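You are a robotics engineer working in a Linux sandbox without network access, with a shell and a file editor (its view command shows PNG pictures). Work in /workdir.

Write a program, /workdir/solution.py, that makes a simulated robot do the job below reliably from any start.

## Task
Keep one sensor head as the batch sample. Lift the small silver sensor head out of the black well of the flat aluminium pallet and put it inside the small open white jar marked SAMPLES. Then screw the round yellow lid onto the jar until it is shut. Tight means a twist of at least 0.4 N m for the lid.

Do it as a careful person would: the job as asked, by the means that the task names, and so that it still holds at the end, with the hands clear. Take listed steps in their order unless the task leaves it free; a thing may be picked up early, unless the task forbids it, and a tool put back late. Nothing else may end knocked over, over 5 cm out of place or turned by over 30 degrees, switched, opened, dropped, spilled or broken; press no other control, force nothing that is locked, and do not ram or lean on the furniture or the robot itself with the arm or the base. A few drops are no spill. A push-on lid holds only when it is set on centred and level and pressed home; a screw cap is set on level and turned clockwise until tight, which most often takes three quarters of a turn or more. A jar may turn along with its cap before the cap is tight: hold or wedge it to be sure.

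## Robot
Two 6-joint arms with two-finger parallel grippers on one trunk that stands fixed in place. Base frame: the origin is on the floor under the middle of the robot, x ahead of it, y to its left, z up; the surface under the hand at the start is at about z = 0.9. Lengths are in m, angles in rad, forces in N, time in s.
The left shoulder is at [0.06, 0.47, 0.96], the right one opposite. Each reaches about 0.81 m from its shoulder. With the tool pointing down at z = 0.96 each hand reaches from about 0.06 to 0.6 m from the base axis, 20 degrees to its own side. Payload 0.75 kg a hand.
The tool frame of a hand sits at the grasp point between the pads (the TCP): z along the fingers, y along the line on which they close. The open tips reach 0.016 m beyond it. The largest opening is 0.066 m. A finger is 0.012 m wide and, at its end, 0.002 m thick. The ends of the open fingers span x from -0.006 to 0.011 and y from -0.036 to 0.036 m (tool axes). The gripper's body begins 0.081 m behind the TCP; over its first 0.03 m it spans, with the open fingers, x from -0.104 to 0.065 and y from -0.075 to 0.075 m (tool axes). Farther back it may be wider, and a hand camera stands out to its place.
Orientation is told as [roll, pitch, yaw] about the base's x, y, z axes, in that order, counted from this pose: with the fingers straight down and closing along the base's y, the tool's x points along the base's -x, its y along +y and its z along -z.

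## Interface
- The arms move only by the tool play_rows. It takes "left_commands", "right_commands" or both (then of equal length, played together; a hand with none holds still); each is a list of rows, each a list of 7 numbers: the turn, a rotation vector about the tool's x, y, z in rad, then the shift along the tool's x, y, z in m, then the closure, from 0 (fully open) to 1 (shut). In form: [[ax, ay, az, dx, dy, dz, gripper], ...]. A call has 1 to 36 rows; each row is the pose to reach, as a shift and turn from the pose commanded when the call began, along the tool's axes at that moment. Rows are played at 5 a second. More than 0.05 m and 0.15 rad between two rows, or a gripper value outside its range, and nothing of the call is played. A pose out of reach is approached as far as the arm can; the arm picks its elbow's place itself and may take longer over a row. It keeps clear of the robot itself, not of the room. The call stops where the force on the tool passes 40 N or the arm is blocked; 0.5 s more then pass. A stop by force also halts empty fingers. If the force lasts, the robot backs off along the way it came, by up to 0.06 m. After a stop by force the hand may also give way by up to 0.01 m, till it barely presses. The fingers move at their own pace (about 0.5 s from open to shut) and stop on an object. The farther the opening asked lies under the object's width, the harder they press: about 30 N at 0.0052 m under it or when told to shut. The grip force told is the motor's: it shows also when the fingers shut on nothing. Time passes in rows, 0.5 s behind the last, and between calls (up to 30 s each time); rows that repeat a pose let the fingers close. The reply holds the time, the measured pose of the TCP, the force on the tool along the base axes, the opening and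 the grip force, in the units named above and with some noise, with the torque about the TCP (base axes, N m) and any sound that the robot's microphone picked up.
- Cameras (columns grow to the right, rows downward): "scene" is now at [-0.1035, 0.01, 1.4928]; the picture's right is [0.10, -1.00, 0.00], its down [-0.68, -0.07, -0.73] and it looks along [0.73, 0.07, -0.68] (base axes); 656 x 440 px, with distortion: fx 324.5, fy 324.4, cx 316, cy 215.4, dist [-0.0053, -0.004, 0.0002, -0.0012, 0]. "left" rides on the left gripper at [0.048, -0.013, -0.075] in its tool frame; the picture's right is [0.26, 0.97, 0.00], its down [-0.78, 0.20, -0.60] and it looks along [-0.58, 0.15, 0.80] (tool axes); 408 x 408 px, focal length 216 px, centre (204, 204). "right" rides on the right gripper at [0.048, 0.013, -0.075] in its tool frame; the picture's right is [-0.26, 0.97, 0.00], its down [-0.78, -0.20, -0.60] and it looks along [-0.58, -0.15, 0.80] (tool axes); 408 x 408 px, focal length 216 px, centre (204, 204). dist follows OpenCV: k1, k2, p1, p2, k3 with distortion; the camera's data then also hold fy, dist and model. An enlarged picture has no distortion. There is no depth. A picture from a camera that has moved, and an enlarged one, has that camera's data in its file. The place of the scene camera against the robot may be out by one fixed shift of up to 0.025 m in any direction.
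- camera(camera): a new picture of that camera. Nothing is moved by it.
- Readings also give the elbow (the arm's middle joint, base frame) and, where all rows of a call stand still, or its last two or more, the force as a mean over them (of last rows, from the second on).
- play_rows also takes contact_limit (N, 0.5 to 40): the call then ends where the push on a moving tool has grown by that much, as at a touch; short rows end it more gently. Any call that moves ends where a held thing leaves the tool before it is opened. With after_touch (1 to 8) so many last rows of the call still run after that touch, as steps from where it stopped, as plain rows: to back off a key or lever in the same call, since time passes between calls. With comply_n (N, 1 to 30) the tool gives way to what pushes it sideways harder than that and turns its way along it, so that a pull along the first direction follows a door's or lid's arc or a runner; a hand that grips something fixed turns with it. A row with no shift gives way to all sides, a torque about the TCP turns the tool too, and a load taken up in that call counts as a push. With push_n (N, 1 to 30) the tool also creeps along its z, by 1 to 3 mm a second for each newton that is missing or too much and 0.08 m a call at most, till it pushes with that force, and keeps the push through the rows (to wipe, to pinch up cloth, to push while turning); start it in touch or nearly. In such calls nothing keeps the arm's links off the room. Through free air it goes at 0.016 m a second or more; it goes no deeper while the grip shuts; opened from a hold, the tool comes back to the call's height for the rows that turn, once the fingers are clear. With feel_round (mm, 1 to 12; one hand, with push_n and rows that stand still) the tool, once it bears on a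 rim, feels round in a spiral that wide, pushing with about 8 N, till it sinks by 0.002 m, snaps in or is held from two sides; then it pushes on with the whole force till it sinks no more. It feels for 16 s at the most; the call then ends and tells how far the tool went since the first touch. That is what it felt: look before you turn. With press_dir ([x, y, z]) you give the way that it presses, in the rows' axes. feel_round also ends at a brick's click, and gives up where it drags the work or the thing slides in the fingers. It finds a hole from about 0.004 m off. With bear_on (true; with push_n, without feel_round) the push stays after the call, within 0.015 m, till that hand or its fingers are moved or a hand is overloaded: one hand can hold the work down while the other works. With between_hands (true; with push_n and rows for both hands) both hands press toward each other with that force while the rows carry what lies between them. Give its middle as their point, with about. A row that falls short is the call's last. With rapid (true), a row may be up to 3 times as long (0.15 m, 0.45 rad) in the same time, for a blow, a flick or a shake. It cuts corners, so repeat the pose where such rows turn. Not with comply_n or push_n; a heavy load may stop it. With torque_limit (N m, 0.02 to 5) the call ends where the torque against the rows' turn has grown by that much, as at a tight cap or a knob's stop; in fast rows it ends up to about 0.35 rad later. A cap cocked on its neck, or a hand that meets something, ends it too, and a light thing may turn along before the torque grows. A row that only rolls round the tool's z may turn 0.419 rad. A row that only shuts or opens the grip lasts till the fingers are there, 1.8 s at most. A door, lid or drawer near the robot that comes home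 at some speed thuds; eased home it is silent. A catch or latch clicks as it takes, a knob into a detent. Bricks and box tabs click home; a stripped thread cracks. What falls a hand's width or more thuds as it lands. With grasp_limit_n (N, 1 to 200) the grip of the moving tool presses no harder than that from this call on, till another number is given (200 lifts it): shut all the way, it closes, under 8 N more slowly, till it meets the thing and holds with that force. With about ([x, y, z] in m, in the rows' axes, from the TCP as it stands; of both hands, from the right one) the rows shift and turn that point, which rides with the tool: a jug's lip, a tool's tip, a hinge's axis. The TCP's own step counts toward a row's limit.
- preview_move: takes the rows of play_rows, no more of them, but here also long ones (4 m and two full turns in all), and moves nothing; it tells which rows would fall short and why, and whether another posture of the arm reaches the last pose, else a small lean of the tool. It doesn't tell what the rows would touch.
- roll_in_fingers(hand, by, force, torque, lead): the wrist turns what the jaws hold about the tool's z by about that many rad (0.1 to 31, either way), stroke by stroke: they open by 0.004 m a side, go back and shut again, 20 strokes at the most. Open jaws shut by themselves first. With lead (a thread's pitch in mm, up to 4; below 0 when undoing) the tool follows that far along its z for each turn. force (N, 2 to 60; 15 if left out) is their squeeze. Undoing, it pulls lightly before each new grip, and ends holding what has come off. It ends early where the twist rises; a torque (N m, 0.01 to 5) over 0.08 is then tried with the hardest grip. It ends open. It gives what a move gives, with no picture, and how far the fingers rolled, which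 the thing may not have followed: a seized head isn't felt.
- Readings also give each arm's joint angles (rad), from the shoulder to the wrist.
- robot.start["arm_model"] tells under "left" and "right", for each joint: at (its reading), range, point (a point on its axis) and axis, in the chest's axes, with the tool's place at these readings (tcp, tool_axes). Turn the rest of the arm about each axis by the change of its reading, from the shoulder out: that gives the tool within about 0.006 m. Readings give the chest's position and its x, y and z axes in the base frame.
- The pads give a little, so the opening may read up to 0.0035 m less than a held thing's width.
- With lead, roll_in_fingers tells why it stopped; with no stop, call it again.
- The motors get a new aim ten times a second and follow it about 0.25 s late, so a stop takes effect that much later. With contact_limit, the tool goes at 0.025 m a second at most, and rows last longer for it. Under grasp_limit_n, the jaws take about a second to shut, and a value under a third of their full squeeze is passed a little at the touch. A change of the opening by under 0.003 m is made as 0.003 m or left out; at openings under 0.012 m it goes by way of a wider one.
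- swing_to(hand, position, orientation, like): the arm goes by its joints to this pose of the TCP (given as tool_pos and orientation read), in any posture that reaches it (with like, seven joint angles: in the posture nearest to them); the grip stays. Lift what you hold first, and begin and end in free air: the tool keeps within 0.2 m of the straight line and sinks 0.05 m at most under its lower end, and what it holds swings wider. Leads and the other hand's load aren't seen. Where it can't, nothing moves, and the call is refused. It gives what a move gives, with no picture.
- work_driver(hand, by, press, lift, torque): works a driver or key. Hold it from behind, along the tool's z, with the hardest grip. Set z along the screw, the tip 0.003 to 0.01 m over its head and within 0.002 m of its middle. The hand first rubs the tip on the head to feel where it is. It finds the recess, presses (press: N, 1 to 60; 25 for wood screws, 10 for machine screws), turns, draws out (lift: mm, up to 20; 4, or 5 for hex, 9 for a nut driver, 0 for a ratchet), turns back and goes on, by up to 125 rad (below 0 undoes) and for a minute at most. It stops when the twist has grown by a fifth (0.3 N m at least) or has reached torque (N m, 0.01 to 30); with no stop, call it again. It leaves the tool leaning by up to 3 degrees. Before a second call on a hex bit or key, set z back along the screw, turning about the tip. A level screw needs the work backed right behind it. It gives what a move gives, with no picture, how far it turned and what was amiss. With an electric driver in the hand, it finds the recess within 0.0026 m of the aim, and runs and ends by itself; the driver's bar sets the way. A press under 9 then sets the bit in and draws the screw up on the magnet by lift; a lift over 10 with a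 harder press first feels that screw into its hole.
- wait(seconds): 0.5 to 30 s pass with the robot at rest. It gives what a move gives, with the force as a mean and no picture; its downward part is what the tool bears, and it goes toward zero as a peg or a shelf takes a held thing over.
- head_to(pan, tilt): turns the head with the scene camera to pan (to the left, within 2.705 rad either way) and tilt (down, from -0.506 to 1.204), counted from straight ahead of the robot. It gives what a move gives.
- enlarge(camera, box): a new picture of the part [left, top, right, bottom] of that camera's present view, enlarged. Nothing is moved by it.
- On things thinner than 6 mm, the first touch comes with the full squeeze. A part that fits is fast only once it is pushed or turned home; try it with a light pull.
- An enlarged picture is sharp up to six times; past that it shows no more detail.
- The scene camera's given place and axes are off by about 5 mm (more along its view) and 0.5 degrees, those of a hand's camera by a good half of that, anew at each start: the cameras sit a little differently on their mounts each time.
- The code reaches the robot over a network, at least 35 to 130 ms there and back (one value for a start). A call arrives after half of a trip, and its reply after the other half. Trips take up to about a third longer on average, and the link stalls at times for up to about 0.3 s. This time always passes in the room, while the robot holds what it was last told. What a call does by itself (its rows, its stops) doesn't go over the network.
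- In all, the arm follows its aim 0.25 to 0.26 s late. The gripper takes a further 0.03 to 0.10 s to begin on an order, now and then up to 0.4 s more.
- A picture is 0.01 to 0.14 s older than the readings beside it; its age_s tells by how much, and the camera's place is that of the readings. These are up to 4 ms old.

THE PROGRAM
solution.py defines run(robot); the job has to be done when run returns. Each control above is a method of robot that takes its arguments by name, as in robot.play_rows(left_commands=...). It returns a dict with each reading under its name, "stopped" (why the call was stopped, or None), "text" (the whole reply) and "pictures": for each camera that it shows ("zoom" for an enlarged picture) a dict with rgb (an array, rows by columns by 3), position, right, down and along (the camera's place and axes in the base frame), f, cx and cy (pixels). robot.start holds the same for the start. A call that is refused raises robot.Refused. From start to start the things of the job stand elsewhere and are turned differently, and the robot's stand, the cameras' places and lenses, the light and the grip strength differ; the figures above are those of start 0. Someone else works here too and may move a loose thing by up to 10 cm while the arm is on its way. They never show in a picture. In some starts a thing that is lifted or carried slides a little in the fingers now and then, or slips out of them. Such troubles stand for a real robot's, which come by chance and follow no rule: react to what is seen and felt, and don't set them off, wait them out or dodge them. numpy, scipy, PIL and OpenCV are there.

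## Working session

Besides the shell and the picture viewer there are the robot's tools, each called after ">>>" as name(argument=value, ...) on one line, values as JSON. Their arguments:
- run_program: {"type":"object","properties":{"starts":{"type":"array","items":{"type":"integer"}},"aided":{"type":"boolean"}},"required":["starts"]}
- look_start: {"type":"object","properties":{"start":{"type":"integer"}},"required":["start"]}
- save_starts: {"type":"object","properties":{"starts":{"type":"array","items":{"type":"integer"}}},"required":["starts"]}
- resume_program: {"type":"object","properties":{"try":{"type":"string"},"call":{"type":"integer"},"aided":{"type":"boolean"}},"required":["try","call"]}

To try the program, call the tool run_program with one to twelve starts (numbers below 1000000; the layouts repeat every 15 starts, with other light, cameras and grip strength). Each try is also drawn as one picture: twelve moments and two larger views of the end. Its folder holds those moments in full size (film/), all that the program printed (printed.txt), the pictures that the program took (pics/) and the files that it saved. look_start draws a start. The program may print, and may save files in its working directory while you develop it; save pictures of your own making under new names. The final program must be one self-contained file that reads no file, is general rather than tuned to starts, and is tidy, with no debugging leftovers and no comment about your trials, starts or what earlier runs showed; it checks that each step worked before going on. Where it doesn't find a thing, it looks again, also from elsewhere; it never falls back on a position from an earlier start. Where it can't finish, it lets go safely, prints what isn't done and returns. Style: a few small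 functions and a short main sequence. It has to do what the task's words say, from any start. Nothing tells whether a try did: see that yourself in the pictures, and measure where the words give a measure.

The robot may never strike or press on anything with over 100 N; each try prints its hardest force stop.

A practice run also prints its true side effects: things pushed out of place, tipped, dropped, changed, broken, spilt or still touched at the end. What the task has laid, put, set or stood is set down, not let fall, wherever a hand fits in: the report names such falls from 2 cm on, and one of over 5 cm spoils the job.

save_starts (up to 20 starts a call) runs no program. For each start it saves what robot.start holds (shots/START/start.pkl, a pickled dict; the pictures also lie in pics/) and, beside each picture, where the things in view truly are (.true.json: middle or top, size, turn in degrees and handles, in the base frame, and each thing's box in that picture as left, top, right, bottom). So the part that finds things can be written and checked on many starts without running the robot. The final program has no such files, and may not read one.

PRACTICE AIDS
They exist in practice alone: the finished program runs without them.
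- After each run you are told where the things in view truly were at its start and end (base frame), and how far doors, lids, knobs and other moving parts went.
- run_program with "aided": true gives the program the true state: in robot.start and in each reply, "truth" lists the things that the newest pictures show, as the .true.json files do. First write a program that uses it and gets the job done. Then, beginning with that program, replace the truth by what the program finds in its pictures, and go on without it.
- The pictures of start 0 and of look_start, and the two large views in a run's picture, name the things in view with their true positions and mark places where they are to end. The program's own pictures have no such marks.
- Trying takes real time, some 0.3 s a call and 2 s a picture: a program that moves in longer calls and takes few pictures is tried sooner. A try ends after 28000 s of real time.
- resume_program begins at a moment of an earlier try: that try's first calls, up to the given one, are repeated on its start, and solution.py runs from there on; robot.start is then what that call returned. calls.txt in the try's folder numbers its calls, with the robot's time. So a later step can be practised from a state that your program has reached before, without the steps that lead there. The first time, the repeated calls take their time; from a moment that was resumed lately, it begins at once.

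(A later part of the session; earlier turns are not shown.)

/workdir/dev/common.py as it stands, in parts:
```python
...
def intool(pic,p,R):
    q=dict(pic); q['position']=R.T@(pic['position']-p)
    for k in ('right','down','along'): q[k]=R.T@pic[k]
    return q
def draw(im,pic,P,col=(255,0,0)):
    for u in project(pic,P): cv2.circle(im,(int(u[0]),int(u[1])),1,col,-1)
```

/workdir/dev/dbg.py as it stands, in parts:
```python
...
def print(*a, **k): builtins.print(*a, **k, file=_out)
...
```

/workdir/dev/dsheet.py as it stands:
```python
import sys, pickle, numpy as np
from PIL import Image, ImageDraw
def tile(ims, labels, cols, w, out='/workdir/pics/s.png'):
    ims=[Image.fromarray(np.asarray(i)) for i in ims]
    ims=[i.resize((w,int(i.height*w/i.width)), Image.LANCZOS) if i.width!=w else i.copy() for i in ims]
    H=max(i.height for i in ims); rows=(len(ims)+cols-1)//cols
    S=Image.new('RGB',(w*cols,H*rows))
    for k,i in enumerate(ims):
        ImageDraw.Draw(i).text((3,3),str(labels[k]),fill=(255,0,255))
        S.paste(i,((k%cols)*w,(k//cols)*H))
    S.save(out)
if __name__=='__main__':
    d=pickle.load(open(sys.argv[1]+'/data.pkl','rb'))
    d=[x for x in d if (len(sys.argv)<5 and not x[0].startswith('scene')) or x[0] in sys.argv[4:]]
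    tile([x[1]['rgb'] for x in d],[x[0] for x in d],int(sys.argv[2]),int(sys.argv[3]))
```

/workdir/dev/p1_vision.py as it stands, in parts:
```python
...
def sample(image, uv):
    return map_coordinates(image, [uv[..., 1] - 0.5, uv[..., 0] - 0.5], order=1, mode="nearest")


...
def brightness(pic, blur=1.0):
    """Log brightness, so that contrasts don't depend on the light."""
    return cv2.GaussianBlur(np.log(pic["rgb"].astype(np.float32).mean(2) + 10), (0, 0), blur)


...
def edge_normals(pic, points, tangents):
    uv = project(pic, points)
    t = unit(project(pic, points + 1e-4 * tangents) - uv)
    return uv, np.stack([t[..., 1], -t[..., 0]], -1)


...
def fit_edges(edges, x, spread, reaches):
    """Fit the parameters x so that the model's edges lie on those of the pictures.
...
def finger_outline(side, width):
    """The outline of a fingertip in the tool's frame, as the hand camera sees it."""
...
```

```bash
cd /workdir; cat dev/p3_task.py; cat dev/mk.sh dev/sum.sh dev/show.sh dev/ks.py
```

```text
# For each thing: how to spot it, how to fit it, how wide a view it needs, and the heights of its top over the table.
THINGS = {"lid": (spot_lid, fit_lid, 0.035, LID_H + np.array([0, -0.01, 0.01])),
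          "jar": (spot_jar, fit_jar, 0.04, JAR_H + np.array([0, -0.01, 0.01])),
          "shut jar": (spot_lid, fit_shut_jar, 0.035, SHUT_H + np.array([0, -0.01, 0.01])),
          "sensor head": (spot_head, fit_head, 0.03, HEAD_SIZE[2] + np.array([WELL_H, 0]))}


def leaning(arm, place, lean):
    """A hand that leans back toward its shoulder with its camera on top, clear of the last joint's stop."""
    return attitude(arm.heading(place) + np.pi + (0.35 if arm.name == "right" else -0.35), lean)


def reaching(arm, places, facings):
    """The first of these attitudes in which the arm reaches the places, else the last."""
    return next((facing for facing in facings if np.max(arm.overreach(places, facing)) < 0), facings[-1])


class Cell:
    """The two arms, where the things were last seen, and which steps are done."""

    def __init__(self, robot):
        self.robot, self.left, self.right = robot, Arm(robot, "left"), Arm(robot, "right")
        self.tops, self.done, self.jar_moved, self.head_taken, self.offset = {}, set(), np.zeros(3), False, None
        robot.head_to(pan=0, tilt=0.85)
        for thing in ("sensor head", "lid", "jar"):
            self.survey(thing)
        if "sensor head" in self.tops:
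            self.tops["pallet"] = self.tops["sensor head"].copy()

    def park(self, arm):
        """Out of the way; a hand that holds something waits over where it took it."""
        place, facing = (arm.taken[0] + 0.08 * UP, arm.taken[1]) if arm.holding else (np.array(PARKED[arm.name]), DOWN_POSE)
        if np.linalg.norm(arm.place - place) > 0.03:
            arm.travel(place, facing)

    def recover(self):
        """Note where a thing has slipped out, and give a stopped arm a known command again."""
        for arm in (self.left, self.right):
            if arm.load and not arm.holding:
                self.tops[arm.load][:2] = arm.place[:2]
                arm.grip(OPENING)
            if arm.stopped:
                arm.travel(np.r_[arm.place[:2], arm.table + 0.14], arm.facing)
                arm.swing(arm.place, arm.facing)

    def survey(self, thing):
        """Look for the thing with the head's camera."""
        spot, _, _, heights = THINGS[thing]
        self.park(self.left)
        self.park(self.right)
        scene = self.robot.camera(camera="scene")["pictures"]["scene"]
        for y in (-0.13, 0.13) if thing == "sensor head" else (0.13, -0.13):
            middle = np.array([0.42, y, TABLE + heights[0]])
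            pic = enlarge(self.robot, "scene", scene, middle, 0.22)
            if DEBUG: keep('scene', pic)
            top = spot(pic, middle, 0.17)
            if top is not None:
                if DEBUG: print('survey', thing, top)
                self.tops[thing] = top
                return True
        return False

    def guesses(self, thing):
        """Where to look: round where the thing was, round where the head's camera sees it, all over the work area."""
        around = np.array([[0, 0, 0], [0.05, 0, 0], [0, -0.06, 0], [0, 0.06, 0]])
        if thing in self.tops:
            yield from self.tops[thing] + around
        if self.survey(thing):
            yield from self.tops[thing] + around
        for y, x in product((-0.25, -0.1, 0.05, 0.2), (0.33, 0.46)):
            yield np.array([x, y, TABLE + JAR_H])

    def sight(self, arm, thing, near, search=False):
        """The middle of the thing's top and its axis by this arm's camera, or None."""
        spot, fit, radius, heights = THINGS[thing]
        if search:
            near = spot(arm.look(), np.r_[near[:2], arm.table], 0.12, heights)
        found = None if near is None else fit(arm.zoom(near, radius), near)
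        if found is None:
            return None if search else self.sight(arm, thing, near, search=True)
        top, axis = found
        if thing != "sensor head" and (abs(top[2] - arm.table - heights[0]) > 0.02 or axis[2] < 0.97):
            return None
        if thing in ("lid", "jar"):
            arm.level(axis)
            top = arm.place + rot(np.cross(axis, UP)) @ (top - arm.place)
            arm.table = top[2] - heights[0]
        self.note(thing, top)
        if DEBUG: print('sight', arm.name, thing, top, 'axis', axis, 'rel', top - arm.place)
        return top, axis

    def note(self, thing, top):
        """Keep where a hand has seen the thing. The first such sight shows how far out the head's camera is."""
        if self.offset is None:
            offset = (top - self.tops.get(thing, top)) * [1, 1, 0]
            self.offset = offset * (np.linalg.norm(offset) < 0.05)
            self.tops = {name: place + self.offset for name, place in self.tops.items()}
        self.tops[thing] = top

    def find(self, arm, *things):
        """Bring the arm near one of these things, which share a place. Returns which it is, its top and its axis."""
        self.park(self.left if arm is self.right else self.right)
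        if not arm.holding and arm.closure:
            arm.grip(OPENING)
        for near in self.guesses(things[0]):
            facing = leaning(arm, near, 0.55)
            arm.travel(near - facing @ HOVER, facing)
            if not arm.calibrated:
                arm.calibrate()
            for thing in things * arm.calibrated:
                found = self.sight(arm, thing, near, search=True)
                if found:
                    return thing, *found
        raise Trouble(f"the {things[0]} can't be found")

    def follow(self, arm, thing, within=0.015):
        """A new look at the thing, which should still be about where it was."""
        before = self.tops[thing]
        found = self.sight(arm, thing, before)
        check(found and np.linalg.norm((found[0] - before)[:2]) < within, f"the {thing} has been moved")
        return found[0]

    def hover(self, arm, thing, facing):
        """Take up the working attitude well over the thing, and look from there."""
        arm.travel(self.tops[thing] - facing @ HOVER, facing)
        return self.follow(arm, thing, within=0.03)

    def close_in(self, arm, thing, facing, pinch):
        """Bring this point of the tool just over the thing, looking again on the way down."""
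        top = self.hover(arm, thing, facing)
        for gap in (0.04, 0.014, 0.014, 0.014):
            arm.settle(top + gap * UP - facing @ pinch, facing, within=gap / 12, step=0.015)
            before, top = top, self.follow(arm, thing)
            if gap < 0.02 and np.linalg.norm((top - before) * [1, 1, 0.3]) < 0.002:
                break
        check(np.linalg.norm((arm.place + arm.facing @ pinch - top)[:2]) < 0.006, f"the {thing} is out of reach")
        return top

    def take(self, arm, thing, facing, pinch, depth, width):
        """Shut the fingers on the thing, this deep under its top."""
        top = self.close_in(arm, thing, facing, pinch)
        arm.settle(top - depth * UP - facing @ pinch, facing, within=0.0012, step=0.008)
        arm.seize(thing, width)
        return top


def strain(cell, thing, tops):
    """How far the thing, standing there, lies beyond the reach of the hands that have to work on it."""
    left = cell.left.overreach(tops + 0.014 * UP, DOWN_POSE)
    right = cell.right.overreach(tops - 0.015 * UP, leaning(cell.right, cell.tops[thing], 0.7))
    return left - 0.01 if thing == "lid" else np.maximum(left, right)


def free_spot(cell, thing):
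    """The nearest place, with a free way to it, at which the hands can work on the thing."""
    top = cell.tops[thing]
    spots = top + np.mgrid[-0.2:0.2:0.005, -0.2:0.2:0.005, 0:1].reshape(3, -1).T
    faults = [strain(cell, thing, spots) + 0.015, min(top[0], FRONT) - spots[:, 0]]
    for other, radius in (cell.tops.get("pallet"), 0.16), (cell.tops.get("jar" if thing == "lid" else "lid"), 0.08):
        if other is not None:
            room = np.linalg.norm((np.linspace(top, spots, 12) - other)[..., :2], axis=-1) - radius
            faults += [-room[-1], -room.min(0) - 0.015]
    return spots[np.argmin(np.linalg.norm(spots - top, axis=1) + 10 * np.maximum(faults, 0).sum(0))]


def shift(cell, thing, way):
    """Carry a thing low over the table, with whichever hand reaches both ends better."""
    ends = cell.tops[thing] + np.array([0 * way, way])
    arm = min((cell.left, cell.right), key=lambda arm: arm.overreach(ends, leaning(arm, ends[0], 0.55)).max())
    facing = reaching(arm, ends, [leaning(arm, ends[0], lean) for lean in (0.3, 0.42, 0.55)])
    depth, width = (0.004, 2 * LID_R) if thing == "lid" else (THINGS[thing][3][0] - 0.018, 2 * JAR_R)
    if DEBUG: print('shift', thing, way, arm.name)
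    if arm.holding:
        arm.put_back()
    _, top, _ = cell.find(arm, thing)
    check(np.linalg.norm((top - ends[0])[:2]) < 0.03, f"the {thing} has been moved")
    cell.take(arm, thing, facing, FINGERTIP_PINCH, depth, width)
    start = arm.place
    try:
        arm.move(start + 0.008 * UP, facing, step=0.008)
        arm.settle(start + way + 0.008 * UP, facing, within=0.004, step=0.015)
    finally:
        way = (arm.place - start) * [1, 1, 0]
        cell.tops[thing], cell.jar_moved = cell.tops[thing] + way, cell.jar_moved + way * (thing != "lid")
        arm.set_down(start + way, facing)


def fetch(cell, arm, *things):
    """Find one of these things, and shift it if it is out of the hands' reach. Returns which it is."""
    thing, top, _ = cell.find(arm, *things)
    if DEBUG: print('overreach', arm.name, thing, '%.4f' % strain(cell, thing, top))
    if strain(cell, thing, top) > 0.004:
        shift(cell, thing, free_spot(cell, thing) - top)
        cell.find(arm, thing)
    return thing


def take_head(cell):
    arm = cell.right
    _, top, length = cell.find(arm, "sensor head")
    aside = (np.arctan2(length[1], length[0]) - arm.heading(top) + np.pi / 2) % np.pi - np.pi / 2
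    yaw = arm.heading(top) + np.pi + np.copysign(max(abs(aside), 0.2), aside)
    facing = reaching(arm, top, [attitude(yaw, lean) for lean in (0.5, 0.58, 0.65)])
    arm.grip(0.036)
    top = cell.close_in(arm, "sensor head", facing, FINGERTIP_PINCH)
    arm.settle(top + 0.003 * UP - facing @ FINGERTIP_PINCH, facing, within=0.0015, step=0.005)
    arm.lower(top - 0.003 * UP - facing @ FINGERTIP_PINCH, give=0.0015)
    arm.seize("sensor head", HEAD_SIZE[1])
    cell.head_taken = True


def head_in_jar(cell):
    """Look down into the jar."""
    arm, mouth = cell.right, cell.tops["jar"]
    facing = reaching(arm, mouth + 0.04 * UP, [leaning(arm, mouth, lean) for lean in (0.5, 0.6, 0.7)])
    arm.settle(mouth + 0.04 * UP - facing @ FINGERTIP_PINCH, facing, within=0.005, step=0.01)
    arm.grip(OPENING)
    floor = cell.follow(arm, "jar") - 0.034 * UP
    return fit_head(arm.zoom(floor, 0.03), floor) is not None


def bag_head(cell):
    arm = cell.right
    fetch(cell, arm, "jar")
    if not arm.holding:
        if cell.head_taken and head_in_jar(cell):
            return
        take_head(cell)
        check(strain(cell, "jar", cell.find(arm, "jar")[1]) < 0.012, "the jar has been moved out of reach")
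    mouth = cell.tops["jar"]
    facing = reaching(arm, mouth, [leaning(arm, mouth, lean) for lean in (0.5, 0.6, 0.7)])
    arm.settle(mouth - facing @ [0.035, 0, 0.055], facing, within=0.003, step=0.01)
    mouth = cell.follow(arm, "jar")
    arm.settle(mouth + 0.016 * UP - facing @ FINGERTIP_PINCH, facing, within=0.0015, step=0.01)
    pic = arm.zoom(mouth, 0.04)
    check(fit_jar(pic, mouth, partly=True), "the jar has been moved")
    if DEBUG:
        pinch = arm.place + arm.facing @ FINGERTIP_PINCH
        held = match_head(pic, pinch + 0.003 * UP, 0.008, (0,), UP, 0.0003, 72); print('held head', held and (held[0] - pinch) @ arm.facing)
    arm.settle(mouth - 0.001 * UP - facing @ FINGERTIP_PINCH, facing, within=0.0015, step=0.005)
    if DEBUG: arm.zoom(mouth, 0.04); cell.robot.tell('sensor head', 'sample jar')
    arm.grip(arm["width"] + 0.005)
    cell.tops["sensor head"][:2] = mouth[:2]
    check(head_in_jar(cell), "the sensor head hasn't landed in the jar")


def take_lid(cell):
    """Take the lid from the table, with the fingers clear of the jar."""
    arm = cell.left
    fetch(cell, arm, "lid")
    heading, away = arm.heading(cell.tops["lid"]), cell.tops["lid"] - cell.tops["jar"]
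    facing = attitude(heading + (np.arctan2(away[1], away[0]) - heading + 0.3) % np.pi - 0.3)
    cell.take(arm, "lid", facing, AXIS_PINCH, 0.0045, 2 * LID_R)


def held_lid(arm):
    """The middle of the held lid's foot, in the tool's frame."""
    near = arm.place + arm.facing @ [0, 0, 0.007]
    found = fit_held_lid(arm.zoom(near, 0.035), near, -arm.facing[:, 2])
    if DEBUG and found: print('held', (found[0] - arm.place) @ arm.facing, found[1] @ arm.facing)
    if not found or found[1] @ arm.facing[:, 2] > -np.cos(0.08):
        arm.put_back()
        raise Trouble("the lid has slid in the fingers")
    return (found[0] - LID_H * found[1] - arm.place) @ arm.facing


def start_lid(cell):
    arm = cell.left
    thing = fetch(cell, arm, "jar", "shut jar")
    facing = leaning(arm, cell.tops[thing], 0)
    if thing == "shut jar":
        cell.tops["jar"] = cell.take(arm, thing, facing, AXIS_PINCH, 0.004, 2 * LID_R) - (SHUT_H - JAR_H) * UP
        arm.load = "lid"
    elif not arm.holding:
        take_lid(cell)
    mouth = cell.hover(arm, "jar", facing)
    arm.settle(mouth - facing @ [0.035, 0, 0.05], facing, within=0.003, step=0.01)
    mouth, foot = cell.follow(arm, "jar"), held_lid(arm)
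    for gap in (0.012, 0.005, 0.004, 0.004, 0.004):
        if gap > 0.004:
            arm.settle(mouth + gap * UP - facing @ foot, facing, within=gap / 8, step=0.01)
        else:
            arm.adjust(mouth + gap * UP - arm.facing @ foot, 0.0005)
        lid = arm.place + arm.facing @ (foot - [0, 0, LID_H]), -arm.facing[:, 2]
        pic = arm.zoom(mouth, 0.04)
        seen = fit_jar(pic, mouth, partly=True, lid=lid)
        if DEBUG: again = fit_held_lid(pic, *lid); print('again', again and (again[0] - lid[0], again[1] @ arm.facing))
        check(seen, "the jar has been moved")
        mouth = seen[0]
        aim = mouth + gap * UP - arm.facing @ foot
        if DEBUG: print('off', lid[0] - mouth)
        if gap < 0.01 and np.linalg.norm((lid[0] - mouth)[:2]) < 0.0009:
            break
    arm.lower(np.r_[aim[:2], aim[2] - gap - 0.013], give=0.008)
    sunk = mouth[2] - (arm.place + arm.facing @ foot)[2]
    if DEBUG: print('sunk %.4f' % sunk); arm.look(); cell.robot.tell('lid', 'sample jar')
    check(sunk > 0.004, "the lid doesn't go onto the neck")
    cell.done.add(start_lid)
    cell.tops["shut jar"] = np.r_[mouth[:2], arm.table + SHUT_H]
    try:
        arm.roll(3.2)
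        arm.nudge(arm.place + 0.001 * UP, 0.0005)
    finally:
        arm.grip(OPENING)
    arm.move(arm.place + 0.035 * UP, arm.facing, step=0.01)
    if DEBUG: arm.look(); cell.robot.tell('lid', 'sample jar')


def hold_tilted_jar(arm, top, axis, facing):
    """Take the body of the jar, which the other hand holds by its lid."""
    arm.grip(OPENING)
    for back in (0.12, 0.07, 0.045):
        arm.settle(top - 0.038 * axis - back * facing[:, 2], facing, within=back / 20)
        if back < 0.1:
            top = spot_tilted_lid(arm.zoom(top - 0.01 * axis, 0.055), top, axis)
            check(top is not None, "the tilted jar can't be seen")
    arm.settle(top - 0.038 * axis - facing @ [0.003, 0, 0.008], facing, within=0.002, step=0.01)
    arm.seize("shut jar", 2 * JAR_R)


def turn_tight(arm):
    """Turn the lid in short strokes, taking a new grip between them. Tells whether the wrist has felt it tight."""
    turned = 0.2
    for _ in range(70):
        step = 0.14 if arm.twist < 0.2 else 0.07
        arm.roll(step)
        turned += step
        if DEBUG: print('twist %.2f %.2f lag %.3f' % (turned, arm.twist, (arm.joints - arm.aim)[5]))
        if arm.twist > 0.46:
            arm.roll(0.22)
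            if DEBUG: print('twist final %.2f lag %.3f' % (arm.twist, (arm.joints - arm.aim)[5]))
            if arm.twist > 0.46:
                arm.roll(-0.04)
                return True
        if turned > (0.9 if arm.twist < 0.2 else 1.25):
            arm.grip(0.054)
            arm.roll(-turned)
            arm.seize("shut jar", 2 * LID_R)
            turned = 0
    return False


def tighten_lid(cell):
    """The hands don't both fit round the upright jar, so one tilts it by the lid for the other to hold."""
    left, right = cell.left, cell.right
    fetch(cell, left, "shut jar")
    facing = leaning(right, cell.tops["shut jar"], 0.7)
    toward = unit(facing[:, 2] * [1, 1, 0])
    upright, tilt = attitude(np.arctan2(-toward[1], -toward[0]) + 0.3), rot(TILT * np.cross(UP, toward))
    top = cell.take(left, "shut jar", upright, AXIS_PINCH, 0.004, 2 * LID_R)
    start, axis = left.place, tilt @ UP
    tilted = top - SHUT_H * UP + (JAR_R * np.sin(TILT) + 0.002) * UP + SHUT_H * axis
    try:
        left.move(start + 0.004 * UP, upright, step=0.005)
        left.settle(tilted + tilt @ (start - top), tilt @ upright, within=0.002)
        hold_tilted_jar(right, tilted + (right.table - left.table) * UP, axis, facing)
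        if DEBUG: right.look(); cell.robot.tell('lid', 'sample jar')
        tight = turn_tight(left)
        if DEBUG: right.look(); cell.robot.tell('lid', 'sample jar')
        (cell.done.add(tighten_lid) if tight else cell.done.remove(start_lid))
        check(tight, "the lid hasn't taken the thread")
    finally:
        if np.linalg.norm(right.place - tilted) < 0.1:
            right.grip(OPENING)
            right.move(right.place - 0.08 * facing[:, 2], facing, step=0.015)
        cell.park(right)
        left.set_down(start, tilt.T @ left.facing)


def return_jar(cell):
    """See that the jar stands upright, and put it back if it has been shifted far."""
    if np.linalg.norm(cell.jar_moved) > 0.03:
        shift(cell, "shut jar", -cell.jar_moved)
    cell.find(min((cell.left, cell.right), key=lambda arm: np.linalg.norm(arm.place - cell.tops["shut jar"])), "shut jar")


STEPS = {bag_head: "the sensor head isn't in the jar", start_lid: "the lid isn't on the jar",
         tighten_lid: "the lid isn't tight", return_jar: "the jar doesn't stand in its place"}


def main(robot):
    cell = Cell(robot)
    for _ in range(10):
        try:
            cell.recover()
            for step in [step for step in STEPS if step not in cell.done]:
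                if DEBUG: print('==', step.__name__, len(robot.log) - 1)
                step(cell)
                cell.done.add(step)
            break
        except (Trouble, robot.Refused) as trouble:
            print("TROUBLE:", trouble)
            if DEBUG: cell.left.look(); cell.right.look(); keep('scene', robot.camera(camera='scene')['pictures']['scene']); robot.tell('lid', 'sample jar', 'sensor head')
    for arm in (cell.left, cell.right):
        if arm.holding:
            arm.put_back()
        cell.park(arm)
    if DEBUG: keep('scene', robot.camera(camera='scene')['pictures']['scene']); print('END'); robot.tell('lid', 'sample jar', 'sensor head')
    for step in STEPS:
        if step not in cell.done:
            print("Not done:", STEPS[step])
#!/bin/bash
cd /workdir/dev; cat p0_head.py dbg.py p1_vision.py p2_motion.py "$@" > ../solution.py; python -c "import ast;ast.parse(open('/workdir/solution.py').read())"
#!/bin/bash
# sum.sh NNN : brief account of each try of a run
for d in /workdir/runs/$1_*; do echo "--- $(basename $d)"; grep -E '^(TROUBLE|STOP|Not done|shift|overreach|sunk|twist final|held head|held \[|==)' $d/dbg.txt | sed 's/  */ /g; s/\[ /[/g; s/ \]/]/g; s/\([0-9]\.[0-9]\{4\}\)[0-9]*/\1/g; s/^overreach \(.\)[a-z]* /o\1 /' | cut -c1-120 | paste -sd'|' ; tail -4 $d/printed.txt 2>/dev/null | cut -c1-200; done
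#!/bin/bash
# show.sh run [grep -v pattern]
cat /workdir/$1/dbg.txt | sed 's/  */ /g; s/\[ /[/g; s/ \]/]/g' | cut -c1-170
import sys,pickle; sys.path.insert(0,'/workdir/dev')
from dsheet import tile
d=pickle.load(open(sys.argv[1]+'/data.pkl','rb'))
d=[(f'{i} {x[0]}',x[1]['rgb']) for i,x in enumerate(d) if len(sys.argv)<5 or x[0] in sys.argv[4:] or str(i) in sys.argv[4:]]
tile([x[1] for x in d],[x[0] for x in d],int(sys.argv[2]),int(sys.argv[3]))
```

```bash
cd /workdir; dev/show.sh runs/020_start17 | grep -v '^ *twist' | head -150
```

```text
head score 0.84 [0.05 0.107 0.]
survey sensor head [0.47 -0.023 0.926]
lid score 0.83103067
survey lid [0.413 0.214 0.912]
jar score 1.0
survey jar [0.324 0.147 0.948]
== bag_head 9
 mv r t=10 to [0.3195 0.065 1.015] err [-2.4 -1.2 -10.9] rot [-18. 11. 4.] lead [2 -3 -22 2 -2 7] el 1.09 Fz -5.3 w 0.0659
camera shift [-0.0025 0.0001 0.0054]
jar score 1.0
jar shares [1. 0.39 0.54]
sight right jar [0.3257 0.1286 0.9525] axis [0.0957 -0.048 0.9943] rel [0.0086 0.0648 -0.0516]
overreach right jar -0.0198
 mv r t=13 to [0.4386 -0.1165 0.993] err [-1.2 -2.1 0.3] rot [0. -2. 2.] lead [-2 -42 -5 -1 0 3] el 1.54 Fz 1.9 w 0.0659
head score 0.88 [0.0073 -0.001 0.026]
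head score 0.92 [0.0003 0.0003 0.]
sight right sensor head [0.4794 -0.0421 0.9305] axis [-0.0872 -0.9962 0.] rel [0.042 0.0765 -0.0628]
 mv r t=18 to [0.4725 -0.1205 1.0014] err [0.8 0.3 0.8] rot [-5. -3. -1.] lead [-3 -6 -13 7 0 -2] el 1.19 Fz -5.0 w 0.0358
head score 0.94 [-0.0016 0.0025 0.]
sight right sensor head [0.4778 -0.0396 0.9305] axis [-0.0872 -0.9962 0.] rel [0.0045 0.0806 -0.0717]
 mv r t=21 to [0.4771 -0.0479 0.9795] err [-0.8 -1.6 -1.3] rot [-7. 0. -3.] lead [1 -2 -23 3 1 5] el 0.95 Fz -5.9 w 0.0358
head score 0.24 [-0.0157 -0.008 0.016]
head score 0.49 [-0.0564 0.0613 0.01]
TROUBLE: the sensor head has been moved
 TRUE lid {'centre': [0.41, 0.2, 0.906], 'yaw': -90.0, 'tilt': 0, 'foot_top_z': [0.9, 0.912]}
 TRUE sample jar {'centre': [0.321, 0.133, 0.924], 'yaw': -148.0, 'tilt': 0, 'foot_top_z': [0.9, 0.948]}
 TRUE sensor head {'centre': [0.44, -0.044, 0.921], 'yaw': -91.0, 'tilt': 0, 'foot_top_z': [0.916, 0.926]}
== bag_head 26
 mv r t=25 to [0.4773 -0.0485 0.9945] err [0.6 0.9 1.3] rot [4. -4. 1.] lead [0 -3 -19 1 4 6] el 0.90 Fz -7.9 w 0.0659
 mv r t=27 to [0.3202 0.0467 1.0194] err [1.6 1.4 -1.5] rot [-7. 2. -2.] lead [1 -55 13 7 -10 -2] el 1.16 Fz 2.6 w 0.0659
jar score 1.0
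jar shares [1. 0.43 0.57]
sight right jar [0.3273 0.1292 0.9539] axis [0.0037 0.0019 1.] rel [0.0055 0.0811 -0.064]
overreach right jar -0.0177
 mv r t=30 to [0.4443 -0.1145 0.9974] err [-1.9 -1.7 3.8] rot [7. -6. -1.] lead [-2 -39 -1 2 -4 1] el 1.50 Fz 2.4 w 0.0659
head score 0.84 [-0.0298 -0.0052 0.026]
head score 0.94 [0.0003 -0. 0.]
sight right sensor head [0.4483 -0.0448 0.9319] axis [-0.0872 -0.9962 0.] rel [0.0059 0.0714 -0.0693]
 mv r t=35 to [0.4414 -0.1232 1.0028] err [0.8 -0.2 -0.4] rot [0. 2. -3.] lead [-1 -4 -18 2 3 -1] el 1.35 Fz -5.9 w 0.0358
head score 0.93 [0. 0.0003 0.]
sight right sensor head [0.4483 -0.0445 0.9319] axis [-0.0872 -0.9962 0.] rel [0.0061 0.0789 -0.0705]
 mv r t=37 to [0.4476 -0.0528 0.9809] err [0.7 -0.2 0.2] rot [4. 3. 1.] lead [4 -6 -15 1 -5 2] el 1.13 Fz -3.9 w 0.0358
head score 0.92 [-0.0062 -0.0016 0.]
sight right sensor head [0.4422 -0.0461 0.9319] axis [-0.0872 -0.9962 0.] rel [-0.0061 0.0069 -0.0492]
 mv r t=39 to [0.4414 -0.0544 0.9549] err [0.5 0.5 -3.9] rot [-6. 5. -3.] lead [3 -48 4 6 -7 -6] el 1.23 Fz 0.5 w 0.0358
 nd err [-1.5 0.4 0.2] step [-8. -0. 4.] lead [1 -44 -3 4 8 -4] q5 1.10 Fz -0.6
 nd err [0.6 0.6 0.3] step [-0. -7. -5.] lead [2 -44 -4 -2 -2 3] q5 1.10 Fz 0.7
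 nd err [-0.9 -0.2 -0.1] step [-0. -0. 4.] lead [2 -44 -4 -2 4 6] q5 1.09 Fz -0.8
 nd err [-0.6 0. -0.] step [-0. -0. -5.] lead [0 -43 -4 2 -3 0] q5 1.10 Fz -0.3
head score 0.93 [0.0003 -0.0003 0.]
sight right sensor head [0.4424 -0.0464 0.9319] axis [-0.0872 -0.9962 0.] rel [0.0016 0.008 -0.023]
 mv r t=45 to [0.4417 -0.0547 0.9439] err [-1.9 0.7 2.] rot [1. -1. 5.] lead [-3 -1 2 5 -5 -4] el 1.26 Fz 10.1 w 0.0362
 nd err [-0.7 0.9 1.8] step [0. -10. -7.] lead [-3 -1 1 -12 -5 -5] q5 1.07 Fz 10.9
 nd err [-0.7 0.9 1.8] step [0. -7. -0.] lead [-3 -1 1 -20 -5 -5] q5 1.07 Fz 11.9
 nd err [-0.7 0.9 1.8] step [0. -7. -0.] lead [-3 -1 1 -22 -5 -5] q5 1.07 Fz 10.7
 nd err [-0.8 0.9 1.9] step [0. -7. -0.] lead [-4 0 -1 -21 -2 -5] q5 1.07 Fz 11.4
 nd err [-0.8 0.9 1.9] step [2. -8. -0.] lead [-5 0 3 -17 -7 -13] q5 1.06 Fz 10.3
 mv r t=54 to [0.4426 -0.0558 0.9959] err [1.1 -3. -2.9] rot [-11. -8. 1.] lead [-1 -41 -25 -3 9 7] el 1.15 Fz -9.8 w 0.0118
 mv r t=56 to [0.3216 0.0473 1.0208] err [1.2 0.1 2.5] rot [2. -4. -0.] lead [4 -1 -17 0 -9 5] el 1.15 Fz -5.9 w 0.0118
jar score 1.0
jar shares [1. 0.43 0.57]
sight right jar [0.3274 0.1293 0.9539] axis [0.0002 -0.0003 1.] rel [0.0046 0.0819 -0.0694]
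 mv r t=59 to [0.3231 0.0673 0.9734] err [-1. 0.3 -3.4] rot [-9. 1. 2.] lead [2 -7 4 12 -12 -8] el 1.34 Fz 6.7 w 0.0118
jar shares [1. 0.46 0.56]
sight right jar [0.3292 0.1296 0.9548] axis [0.0056 0.0019 1.] rel [0.0071 0.062 -0.0152]
 mv r t=61 to [0.3285 0.1196 0.978] err [-1.9 -1.8 -0.8] rot [-4. 0. 4.] lead [1 0 -31 -2 10 11] el 1.02 Fz -5.1 w 0.0118
 nd err [2.1 2.2 2.6] step [0. 0. -15.] lead [0 -4 -21 3 -4 5] q5 0.88 Fz -3.1
 nd err [-1.1 0.3 1.] step [0. -0. 18.] lead [-1 -6 -16 4 2 -3] q5 0.85 Fz -4.6
 nd err [-0.4 -0.1 0.6] step [0. -7. -0.] lead [0 -6 -15 -3 2 -4] q5 0.88 Fz 2.1
jar shares [0.32 0.02 0.21]
head score 0.45 [0.0007 0.0005 0.]
held head None
 mv r t=66 to [0.3285 0.1196 0.961] err [2. 3.1 8.9] rot [24. -1. -1.] lead [-1 2 19 -3 -1 -4] el 1.03 Fz 13.2 w 0.0118
 mv r t=67 to [0.3285 0.1196 0.961] err [0.3 0.4 1.7] rot [8. 7. -5.] lead [3 4 18 -12 5 10] el 1.05 Fz 15.9 w 0.0118
 TRUE sensor head {'centre': [0.325, 0.136, 0.944], 'yaw': -90.0, 'tilt': 18, 'foot_top_z': [0.936, 0.952]}
 TRUE sample jar {'centre': [0.324, 0.135, 0.925], 'yaw': -148.0, 'tilt': 4, 'foot_top_z': [0.899, 0.951]}
 mv r t=70 to [0.3284 0.1196 1.002] err [1.7 0.5 -1.] rot [-7. -5. -6.] lead [-1 -49 -17 2 -1 -3] el 0.93 Fz -9.4 w 0.0166
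jar shares [1. 0. 0.58]
sight right jar [0.3276 0.1304 0.9551] axis [0.0102 -0.0037 0.9999] rel [-0.003 0.0097 -0.0513]
head score 0.77 [0.0017 -0.0014 0.]
== start_lid 71
 mv r t=78 to [0.28 -0.38 1.13] err [-4.1 -0.6 7.6] rot [17. -28. 3.] lead [3 -21 -13 -5 0 -2] el 1.67 Fz -8.8 w 0.0659
 mv l t=83 to [0.302 0.2084 1.022] err [-1.3 0.9 -3.9] rot [7. 7. -4.] lead [4 1 -1 4 -4 8] el 2.10 Fz 5.3 w 0.0659
camera shift None
 mv l t=85 to [0.3455 0.2059 1.022] err [0.2 2.1 -4.1] rot [9. 11. 4.] lead [0 -5 -9 -1 -9 6] el 2.00 Fz -2.9 w 0.0659
camera shift None
 mv l t=86 to [0.3081 0.1501 1.022] err [-0.7 0.9 1.] rot [-2. -5. 5.] lead [2 3 -15 4 -4 -2] el 1.95 Fz -3.6 w 0.0659
camera shift None
 mv l t=88 to [0.2947 0.2656 1.022] err [-4.4 0. 9.] rot [-13. -28. -11.] lead [-7 -15 -5 5 3 -1] el 2.23 Fz 1.3 w 0.0659
camera shift None
 mv l t=92 to [0.28 0.36 1.13] err [-0.3 -0.8 -0.5] rot [-4. 2. 2.] lead [2 3 -17 -1 5 -4] el 1.69 Fz -6.7 w 0.0659
jar score 1.0
survey jar [0.328 0.149 0.948]
 mv l t=97 to [0.3002 0.2263 1.015] err [1.2 -1.4 1.2] rot [1. -4. -6.] lead [0 -2 4 8 -6 1] el 2.15 Fz 5.7 w 0.0659
camera shift None
 mv l t=99 to [0.3437 0.2236 1.015] err [3. 2.3 0.7] rot [0. -8. 5.] lead [1 -1 -16 2 -2 6] el 2.06 Fz -2.8 w 0.0659
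camera shift None
 mv l t=100 to [0.3067 0.1683 1.015] err [-0.3 0. 1.] rot [-0. 0. 8.] lead [-3 2 -16 9 -1 -9] el 2.01 Fz -2.7 w 0.0659
camera shift None
 mv l t=102 to [0.2924 0.283 1.015] err [-3.4 -1.8 -2.7] rot [2. 10. -4.] lead [-10 -16 -3 8 5 -12] el 2.28 Fz 0.5 w 0.0659
camera shift None
 mv l t=106 to [0.303 -0.1156 1.015] err [1.5 0.9 -5.6] rot [5. 3. -5.] lead [1 -1 -27 3 11 3] el 0.75 Fz -7.5 w 0.0659
camera shift None
 mv l t=108 to [0.3829 -0.0761 1.015] err [3.6 2.2 -4.1] rot [11. 6. 7.] lead [-4 -13 -16 6 -1 -1] el 0.73 Fz -5.1 w 0.0659
camera shift None
 mv l t=110 to [0.3224 -0.0182 1.015] err [1.9 -1.1 -13.8] rot [20. 14. -7.] lead [5 -44 2 2 -6 0] el 1.32 Fz 3.0 w 0.0659
camera shift None
 mv l t=112 to [0.4387 -0.0207 1.015] err [0.2 1. 3.7] rot [-9. -9. -1.] lead [-3 0 -30 3 11 6] el 0.89 Fz -5.4 w 0.0659
camera shift None
 mv l t=116 to [0.312 0.1301 1.015] err [-1. 1.3 4.7] rot [-8. -6. 8.] lead [-4 -29 -2 7 -4 -12] el 1.90 Fz 1.9 w 0.0659
camera shift None
 mv l t=118 to [0.4272 0.1253 1.015] err [1. -0.8 3.2] rot [-3. -1. 1.] lead [-3 0 -19 4 4 2] el 1.56 Fz -4.4 w 0.0659
camera shift None
 mv l t=120 to [0.2954 0.2744 1.015] err [-1.4 0.7 2.5] rot [-4. -11. -11.] lead [-1 -18 -4 2 2 4] el 2.26 Fz 1.7 w 0.0659
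camera shift None
 mv l t=122 to [0.4118 0.2665 1.015] err [-0.3 -1.6 0.9] rot [-3. -4. -3.] lead [-5 1 -19 1 0 3] el 1.96 Fz -3.3 w 0.0659
camera shift None
TROUBLE: the jar can't be found
 TRUE lid {'centre': [0.41, 0.2, 0.906], 'yaw': -90.0, 'tilt': 0, 'foot_top_z': [0.9, 0.912]}
 TRUE sample jar {'centre': [0.325, 0.135, 0.924], 'yaw': -149.0, 'tilt': 0, 'foot_top_z': [0.9, 0.948]}
 TRUE sensor head {'centre': [0.326, 0.134, 0.909], 'yaw': -89.0, 'tilt': 0, 'foot_top_z': [0.904, 0.914]}
== start_lid 126
 mv l t=124 to [0.3002 0.2263 1.015] err [-0.3 -0.1 -1.] rot [-2. 6. 2.] lead [7 -20 -6 -4 1 6] el 2.16 Fz 0.7 w 0.0659
camera shift None
 mv l t=125 to [0.3437 0.2236 1.015] err [-0.5 -0.1 1.2] rot [0. 4. 3.] lead [-6 3 -16 4 -6 -6] el 2.05 Fz -3.1 w 0.0659
camera shift None
 mv l t=127 to [0.3067 0.1683 1.015] err [0.5 -2. 2.1] rot [-1. -3. -6.] lead [5 -1 -5 5 -11 -3] el 2.00 Fz -5.5 w 0.0659
camera shift None
 mv l t=129 to [0.2924 0.283 1.015] err [2. 1. 2.8] rot [1. -8. 10.] lead [-5 -16 0 6 3 -7] el 2.27 Fz 1.0 w 0.0659
camera shift None
 mv l t=133 to [0.28 0.36 1.13] err [-2.1 -1.8 -1.5] rot [-4. 5. -7.] lead [-1 2 -13 -1 5 -7] el 1.70 Fz -8.6 w 0.0659
jar score 1.0
survey jar [0.328 0.149 0.948]
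 mv l t=138 to [0.3002 0.2263 1.015] err [1. 0. 0.6] rot [0. -4. 1.] lead [-1 2 2 9 -9 -5] el 2.16 Fz 5.8 w 0.0659
camera shift None
 mv l t=139 to [0.3437 0.2236 1.015] err [0.3 -0.5 -2.3] rot [4. -5. -5.] lead [-8 -2 -17 2 -1 0] el 2.06 Fz -2.4 w 0.0659
camera shift None
 mv l t=141 to [0.3067 0.1683 1.015] err [-0.7 1.6 0.6] rot [-0. 2. 1.] lead [2 4 -20 1 1 1] el 2.01 Fz -2.4 w 0.0659
camera shift None
 mv l t=143 to [0.2924 0.283 1.015] err [1.6 0.7 -0.5] rot [-4. 8. 1.] lead [3 -23 5 -2 -5 5] el 2.27 Fz 2.3 w 0.0659
camera shift None
 mv l t=147 to [0.303 -0.1156 1.015] err [1.4 -1.5 -3.4] rot [-2. -3. -2.] lead [3 -3 -19 0 3 7] el 0.74 Fz -7.6 w 0.0659
camera shift None
 mv l t=149 to [0.3829 -0.0761 1.015] err [-0.5 -2. -2.5] rot [5. 5. -1.] lead [1 -19 4 0 -10 2] el 0.72 Fz -4.2 w 0.0659
camera shift None
 mv l t=151 to [0.3224 -0.0182 1.015] err [0.3 0.1 -13.5] rot [30. 16. 6.] lead [2 -48 9 7 -10 -8] el 1.32 Fz 1.4 w 0.0659
camera shift None
 mv l t=153 to [0.4387 -0.0207 1.015] err [-1.4 0.3 1.5] rot [-1. -7. -0.] lead [-2 -9 -10 4 -1 2] el 0.89 Fz -6.1 w 0.0659
camera shift None
 mv l t=156 to [0.312 0.1301 1.015] err [-2.9 -0.1 3.7] rot [-8. -10. 1.] lead [-9 -32 1 11 -3 -16] el 1.91 Fz 2.3 w 0.0659
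```

```bash
cd /workdir; cat dev/common.py; cat > dev/an14.py <<'E'
import sys,pickle; sys.path.insert(0,'/workdir/dev')
from common import *
from dsheet import tile
d=pickle.load(open('runs/020_start17/data.pkl','rb'))
z=[(i,x) for i,x in enumerate(d) if x[0]=='zoom' and x[2]['arm']=='left']
print([i for i,x in z][:10], len(z))
tile([x[1]['rgb'] for i,x in z[:8]],[str(i) for i,x in z[:8]],4,1400)
E
python dev/an14.py; grep -n 'camera shift' runs/0{19,20}_*/dbg.txt | grep -v None; cat dev/dsheet.py
```

```text
import sys, glob, pickle, time; sys.path.insert(0,'/workdir/dev')
DEBUG=False
exec(open('/workdir/dev/p0_head.py').read()+open('/workdir/dev/p1_vision.py').read())
from dsheet import tile
np.set_printoptions(precision=1, suppress=True, linewidth=200)
def intool(pic,p,R):
    q=dict(pic); q['position']=R.T@(pic['position']-p)
    for k in ('right','down','along'): q[k]=R.T@pic[k]
    return q
def draw(im,pic,P,col=(255,0,0)):
    for u in project(pic,P): cv2.circle(im,(int(u[0]),int(u[1])),1,col,-1)
[29, 30, 31, 32, 33, 34, 35, 36, 38, 39] 94
runs/019_start16/dbg.txt:9:camera shift [-0.002  -0.004   0.0022]
runs/019_start16/dbg.txt:17:camera shift [-0.0038  0.0014  0.0035]
runs/019_start24/dbg.txt:11:camera shift [-0.0021 -0.002   0.0043]
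runs/019_start24/dbg.txt:21:camera shift [-0.0004 -0.0026 -0.0014]
runs/019_start3/dbg.txt:9:camera shift [ 0.0012  0.0001 -0.0005]
runs/019_start3/dbg.txt:17:camera shift [ 0.0009  0.0014 -0.0011]
runs/019_start6/dbg.txt:12:camera shift [ 0.0026 -0.0011  0.001 ]
runs/019_start6/dbg.txt:93:camera shift [ 0.0002 -0.0023 -0.0046]
runs/020_start17/dbg.txt:9:camera shift [-0.0025  0.0001  0.0054]
runs/020_start17/dbg.txt:177:camera shift [-0.0013  0.0022  0.002 ]
runs/020_start19/dbg.txt:15:camera shift [-0.0004 -0.0002 -0.0023]
runs/020_start19/dbg.txt:92:camera shift [ 0.0005 -0.0019 -0.0003]
runs/020_start24/dbg.txt:11:camera shift [-0.002  -0.002   0.0044]
runs/020_start24/dbg.txt:21:camera shift [-0.0004 -0.0027 -0.0014]
runs/020_start6/dbg.txt:12:camera shift [ 0.0026 -0.0011  0.001 ]
runs/020_start6/dbg.txt:99:camera shift [ 0.     -0.0023 -0.0047]
import sys, pickle, numpy as np
from PIL import Image, ImageDraw
def tile(ims, labels, cols, w, out='/workdir/pics/s.png'):
    ims=[Image.fromarray(np.asarray(i)) for i in ims]
    ims=[i.resize((w,int(i.height*w/i.width)), Image.LANCZOS) if i.width!=w else i.copy() for i in ims]
    H=max(i.height for i in ims); rows=(len(ims)+cols-1)//cols
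    S=Image.new('RGB',(w*cols,H*rows))
    for k,i in enumerate(ims):
        ImageDraw.Draw(i).text((3,3),str(labels[k]),fill=(255,0,255))
        S.paste(i,((k%cols)*w,(k//cols)*H))
    S.save(out)
if __name__=='__main__':
    d=pickle.load(open(sys.argv[1]+'/data.pkl','rb'))
    d=[x for x in d if (len(sys.argv)<5 and not x[0].startswith('scene')) or x[0] in sys.argv[4:]]
    tile([x[1]['rgb'] for x in d],[x[0] for x in d],int(sys.argv[2]),int(sys.argv[3]))
```

View /workdir/pics/s.png

```text
read_image /workdir/pics/s.png failed: ret.returncode=1, ret.stderr=b'convert: the picture is 5600x2800 pixels; each side may be at most 4096\n'
```

```bash
cd /workdir; cat > dev/an14.py <<'E'
import sys,pickle; sys.path.insert(0,'/workdir/dev')
from common import *
from dsheet import tile
d=pickle.load(open('runs/020_start17/data.pkl','rb'))
z=[(i,x) for i,x in enumerate(d) if x[0]=='zoom' and x[2]['arm']=='left']
ims=[]
for i,x in z[:8]:
    pic=intool(x[1],x[2]['place'],x[2]['facing']); im=pic['rgb'].copy()
    for s in (-1,1): draw(im,pic,finger_outline(s,x[2]['width'])[0]-np.array([-0.0013,0.0022,0.002]))
    ims.append(im)
tile(ims,[str(i) for i,x in z[:8]],4,350)
E
python dev/an14.py
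```

```text
(no output)
```

View /workdir/pics/s.png

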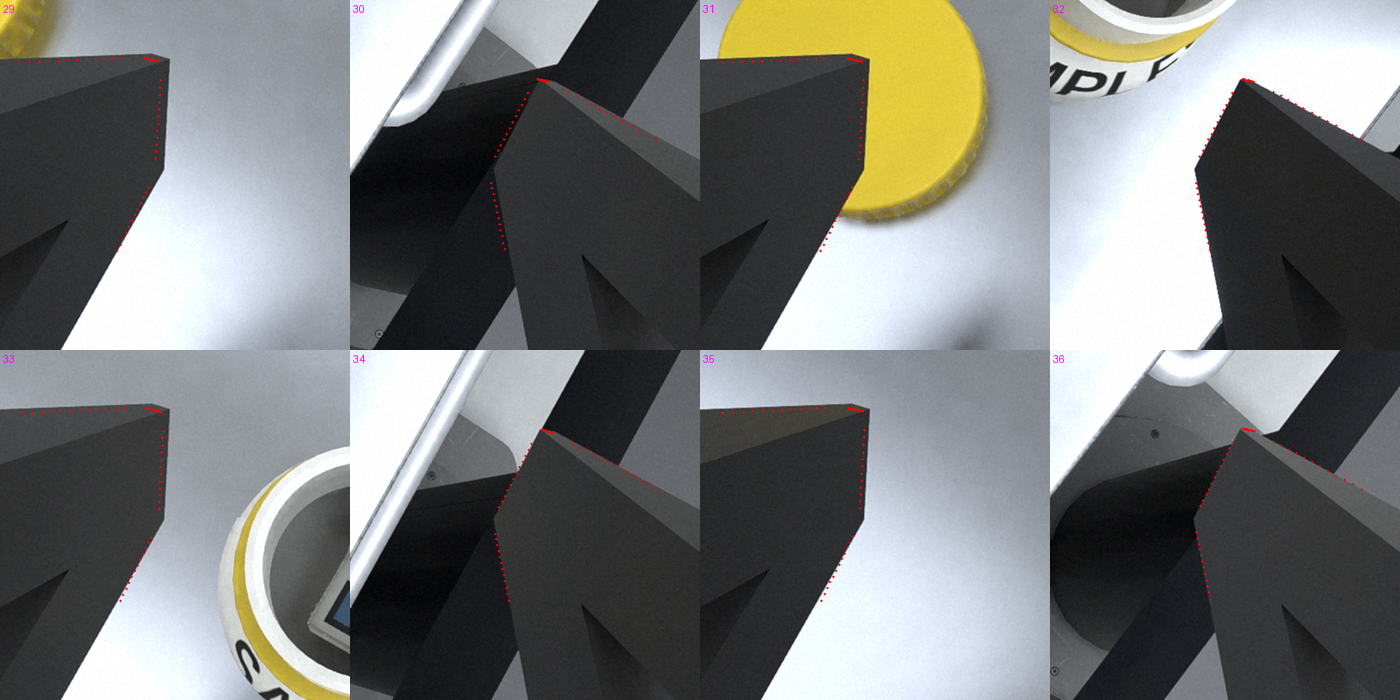

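```bash
cd /workdir; cat > dev/an15.py <<'E'
import sys,pickle; sys.path.insert(0,'/workdir/dev')
from common import *
np.set_printoptions(precision=2)
def fcs(pics,width):
    grid = np.mgrid[-0.009:0.009:0.0004, -0.009:0.009:0.0004, 0:1].reshape(3, -1).T
    edges, shifts = [], []
    for side, pic in zip((-1, 1), pics):
        image, (points, tangents) = brightness(pic), finger_outline(side, width)
        uv, normal = edge_normals(pic, points + grid[:, None], tangents)
        score = np.clip(sample(image, uv + 5 * normal) - sample(image, uv - 5 * normal), -0.25, 0.25).mean(1)
        shifts.append(grid[score.argmax()])
        edges.append((pic, image, 0.06, lambda x, p=points, t=tangents: (p + x, t, True)))
    sight = np.array([0.0035, 0, 0.016]) - pics[0]["position"]
    x0=np.mean(shifts, 0) - sight * (shifts[1][1] - shifts[0][1]) / width
    x, shares = fit_edges(edges, x0, [0.01] * 3, (0.0012, 0.0006))
    return np.array(shifts)*1000, x0*1000,x*1000,np.array(shares)
d=pickle.load(open('runs/020_start17/data.pkl','rb'))
z=[(i,x) for i,x in enumerate(d) if x[0]=='zoom' and x[2]['arm']=='left']
for k in range(0,70,2):
    ps=[intool(x[1],x[2]['place'],x[2]['facing']) for i,x in z[k:k+2]]
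    print(z[k][0],*[str(a).replace('\n','') for a in fcs(ps,z[k][1][2]['width'])])
E
python dev/an15.py | head -40
```

```text
29 [[ 1.  -2.2  0. ] [ 3.8 -9.   0. ]] [-2.19 -4.3   9.42] [-3.47 -4.57 10.55] [0.9  0.35]
31 [[ 0.6 -2.6  0. ] [ 0.2 -1.4  0. ]] [ 1.21 -2.23 -1.66] [ 1.3  -2.12 -2.03] [0.23 1.  ]
33 [[ 0.6 -2.6  0. ] [-1.4  7.8  0. ]] [  6.62   0.61 -14.4 ] [-1.74 -3.81  6.43] [1.   0.31]
35 [[ 0.6 -2.6  0. ] [ 3.  -8.6  0. ]] [-2.25 -4.45  8.31] [-2.02 -4.03  6.88] [1.   0.27]
38 [[ 0.6 -2.6  0. ] [ 3.4 -6.2  0. ]] [-0.43 -3.71  4.99] [-1.59 -3.89  5.96] [1.   0.42]
40 [[ 0.6 -2.6  0. ] [ 0.2 -1.4  0. ]] [ 1.21 -2.23 -1.66] [ 1.35 -2.18 -1.95] [0.27 1.  ]
42 [[ 0.6 -2.6  0. ] [ 0.6 -8.2  0. ]] [-3.18 -4.33  7.76] [-2.94 -4.63  9.22] [0.96 0.48]
44 [[ 0.6 -2.6  0. ] [ 0.2 -5.   0. ]] [-1.22 -3.34  3.32] [-0.86 -3.3   4.32] [1.   0.29]
46 [[ 0.6 -2.6  0. ] [ 0.6 -1.   0. ]] [ 1.68 -2.11 -2.22] [ 1.34 -2.08 -1.11] [0.96 0.19]
48 [[ 0.2  5.8  0. ] [ 0.2 -1.4  0. ]] [-4.66  3.58  9.97] [-4.52  4.64 11.51] [0.65 0.75]
50 [[ 1.  -2.6  0. ] [-1.4 -1.   0. ]] [ 0.88 -2.11 -2.22] [ 1.48 -1.99 -1.6 ] [0.92 0.35]
52 [[ 0.2 -2.6  0. ] [-0.2 -0.6  0. ]] [ 1.35 -1.98 -2.77] [ 0.96 -1.91 -1.63] [0.48 1.  ]
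54 [[ 0.6 -2.6  0. ] [-2.2 -8.6  0. ]] [-4.85 -4.45  8.31] [-3.86 -4.8   9.53] [0.6  0.31]
56 [[ 0.6 -2.6  0. ] [ 0.2 -1.4  0. ]] [ 1.21 -2.23 -1.66] [ 1.3  -2.14 -2.16] [0.25 1.  ]
58 [[ 0.6 -2.6  0. ] [-0.6 -3.   0. ]] [-0.27 -2.72  0.55] [ 0.01 -3.    2.11] [1.   0.23]
60 [[ 0.6 -2.6  0. ] [ 0.2 -1.4  0. ]] [ 1.21 -2.23 -1.66] [ 1.34 -2.19 -2.05] [0.29 1.  ]
65 [[ 0.6 -2.6  0. ] [ 1.  -7.8  0. ]] [-2.71 -4.2   7.2 ] [-2.38 -4.18  7.52] [0.98 0.38]
67 [[ 0.6 -2.6  0. ] [-0.2 -0.6  0. ]] [ 1.55 -1.98 -2.77] [ 1.26 -2.18 -2.14] [0.25 1.  ]
69 [[ 0.6 -2.6  0. ] [ 1.  -8.2  0. ]] [-2.98 -4.33  7.76] [-3.   -4.61  9.13] [0.96 0.6 ]
71 [[ 0.6 -2.6  0. ] [ 1.4 -8.6  0. ]] [-3.05 -4.45  8.31] [-3.17 -4.57  9.41] [0.92 0.5 ]
74 [[ 0.6 -2.6  0. ] [ 1.  -7.   0. ]] [-2.17 -3.96  6.09] [-1.91 -3.93  6.79] [1.   0.42]
76 [[ 0.6 -2.6  0. ] [ 0.2 -1.4  0. ]] [ 1.21 -2.23 -1.66] [ 1.4  -2.19 -1.97] [0.46 1.  ]
78 [[ 0.6 -2.6  0. ] [ 1.  -8.6  0. ]] [-3.25 -4.45  8.31] [-3.29 -4.77  9.84] [0.92 0.46]
80 [[ 0.6 -2.6  0. ] [-0.6 -3.4  0. ]] [-0.54 -2.85  1.11] [-0.02 -2.78  1.8 ] [1.   0.31]
82 [[ 0.6 -2.6  0. ] [ 0.6 -1.   0. ]] [ 1.68 -2.11 -2.22] [ 1.38 -2.17 -1.19] [0.96 0.52]
84 [[-2.2  3.   0. ] [ 0.2 -1.   0. ]] [-3.7   1.77  5.54] [-3.86  2.64  7.94] [0.31 0.69]
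86 [[ 1.  -2.2  0. ] [-9.  -7.8  0. ]] [-7.78 -3.93  7.76] [-7.98 -4.26  8.57] [0.23 0.23]
88 [[ 0.2 -2.2  0. ] [ 0.2 -1.4  0. ]] [ 0.74 -1.95 -1.11] [ 1.03 -1.77 -1.65] [0.48 1.  ]
90 [[ 1.  -2.6  0. ] [-2.2 -9.   0. ]] [-4.92 -4.57  8.86] [-4.98 -4.84 10.17] [0.38 0.29]
92 [[ 0.6 -2.6  0. ] [ 0.2 -1.4  0. ]] [ 1.21 -2.23 -1.66] [ 1.29 -2.18 -1.96] [0.65 1.  ]
94 [[ 0.6 -2.6  0. ] [-1.  -2.6  0. ]] [-0.2 -2.6  0. ] [ 0.23 -2.62  1.37] [1.   0.21]
96 [[ 0.6 -2.6  0. ] [ 0.2 -1.4  0. ]] [ 1.21 -2.23 -1.66] [ 1.36 -2.12 -2.01] [0.5 1. ]
101 [[ 0.6 -2.6  0. ] [ 1.  -7.4  0. ]] [-2.44 -4.08  6.65] [-1.76 -3.78  6.29] [1.   0.38]
103 [[ 0.6 -2.6  0. ] [ 0.2 -1.4  0. ]] [ 1.21 -2.23 -1.66] [ 1.24 -2.2  -2.12] [0.25 1.  ]
105 [[ 0.6 -2.6  0. ] [ 1.4 -8.6  0. ]] [-3.05 -4.45  8.31] [-3.35 -4.75 10.05] [0.92 0.42]
```

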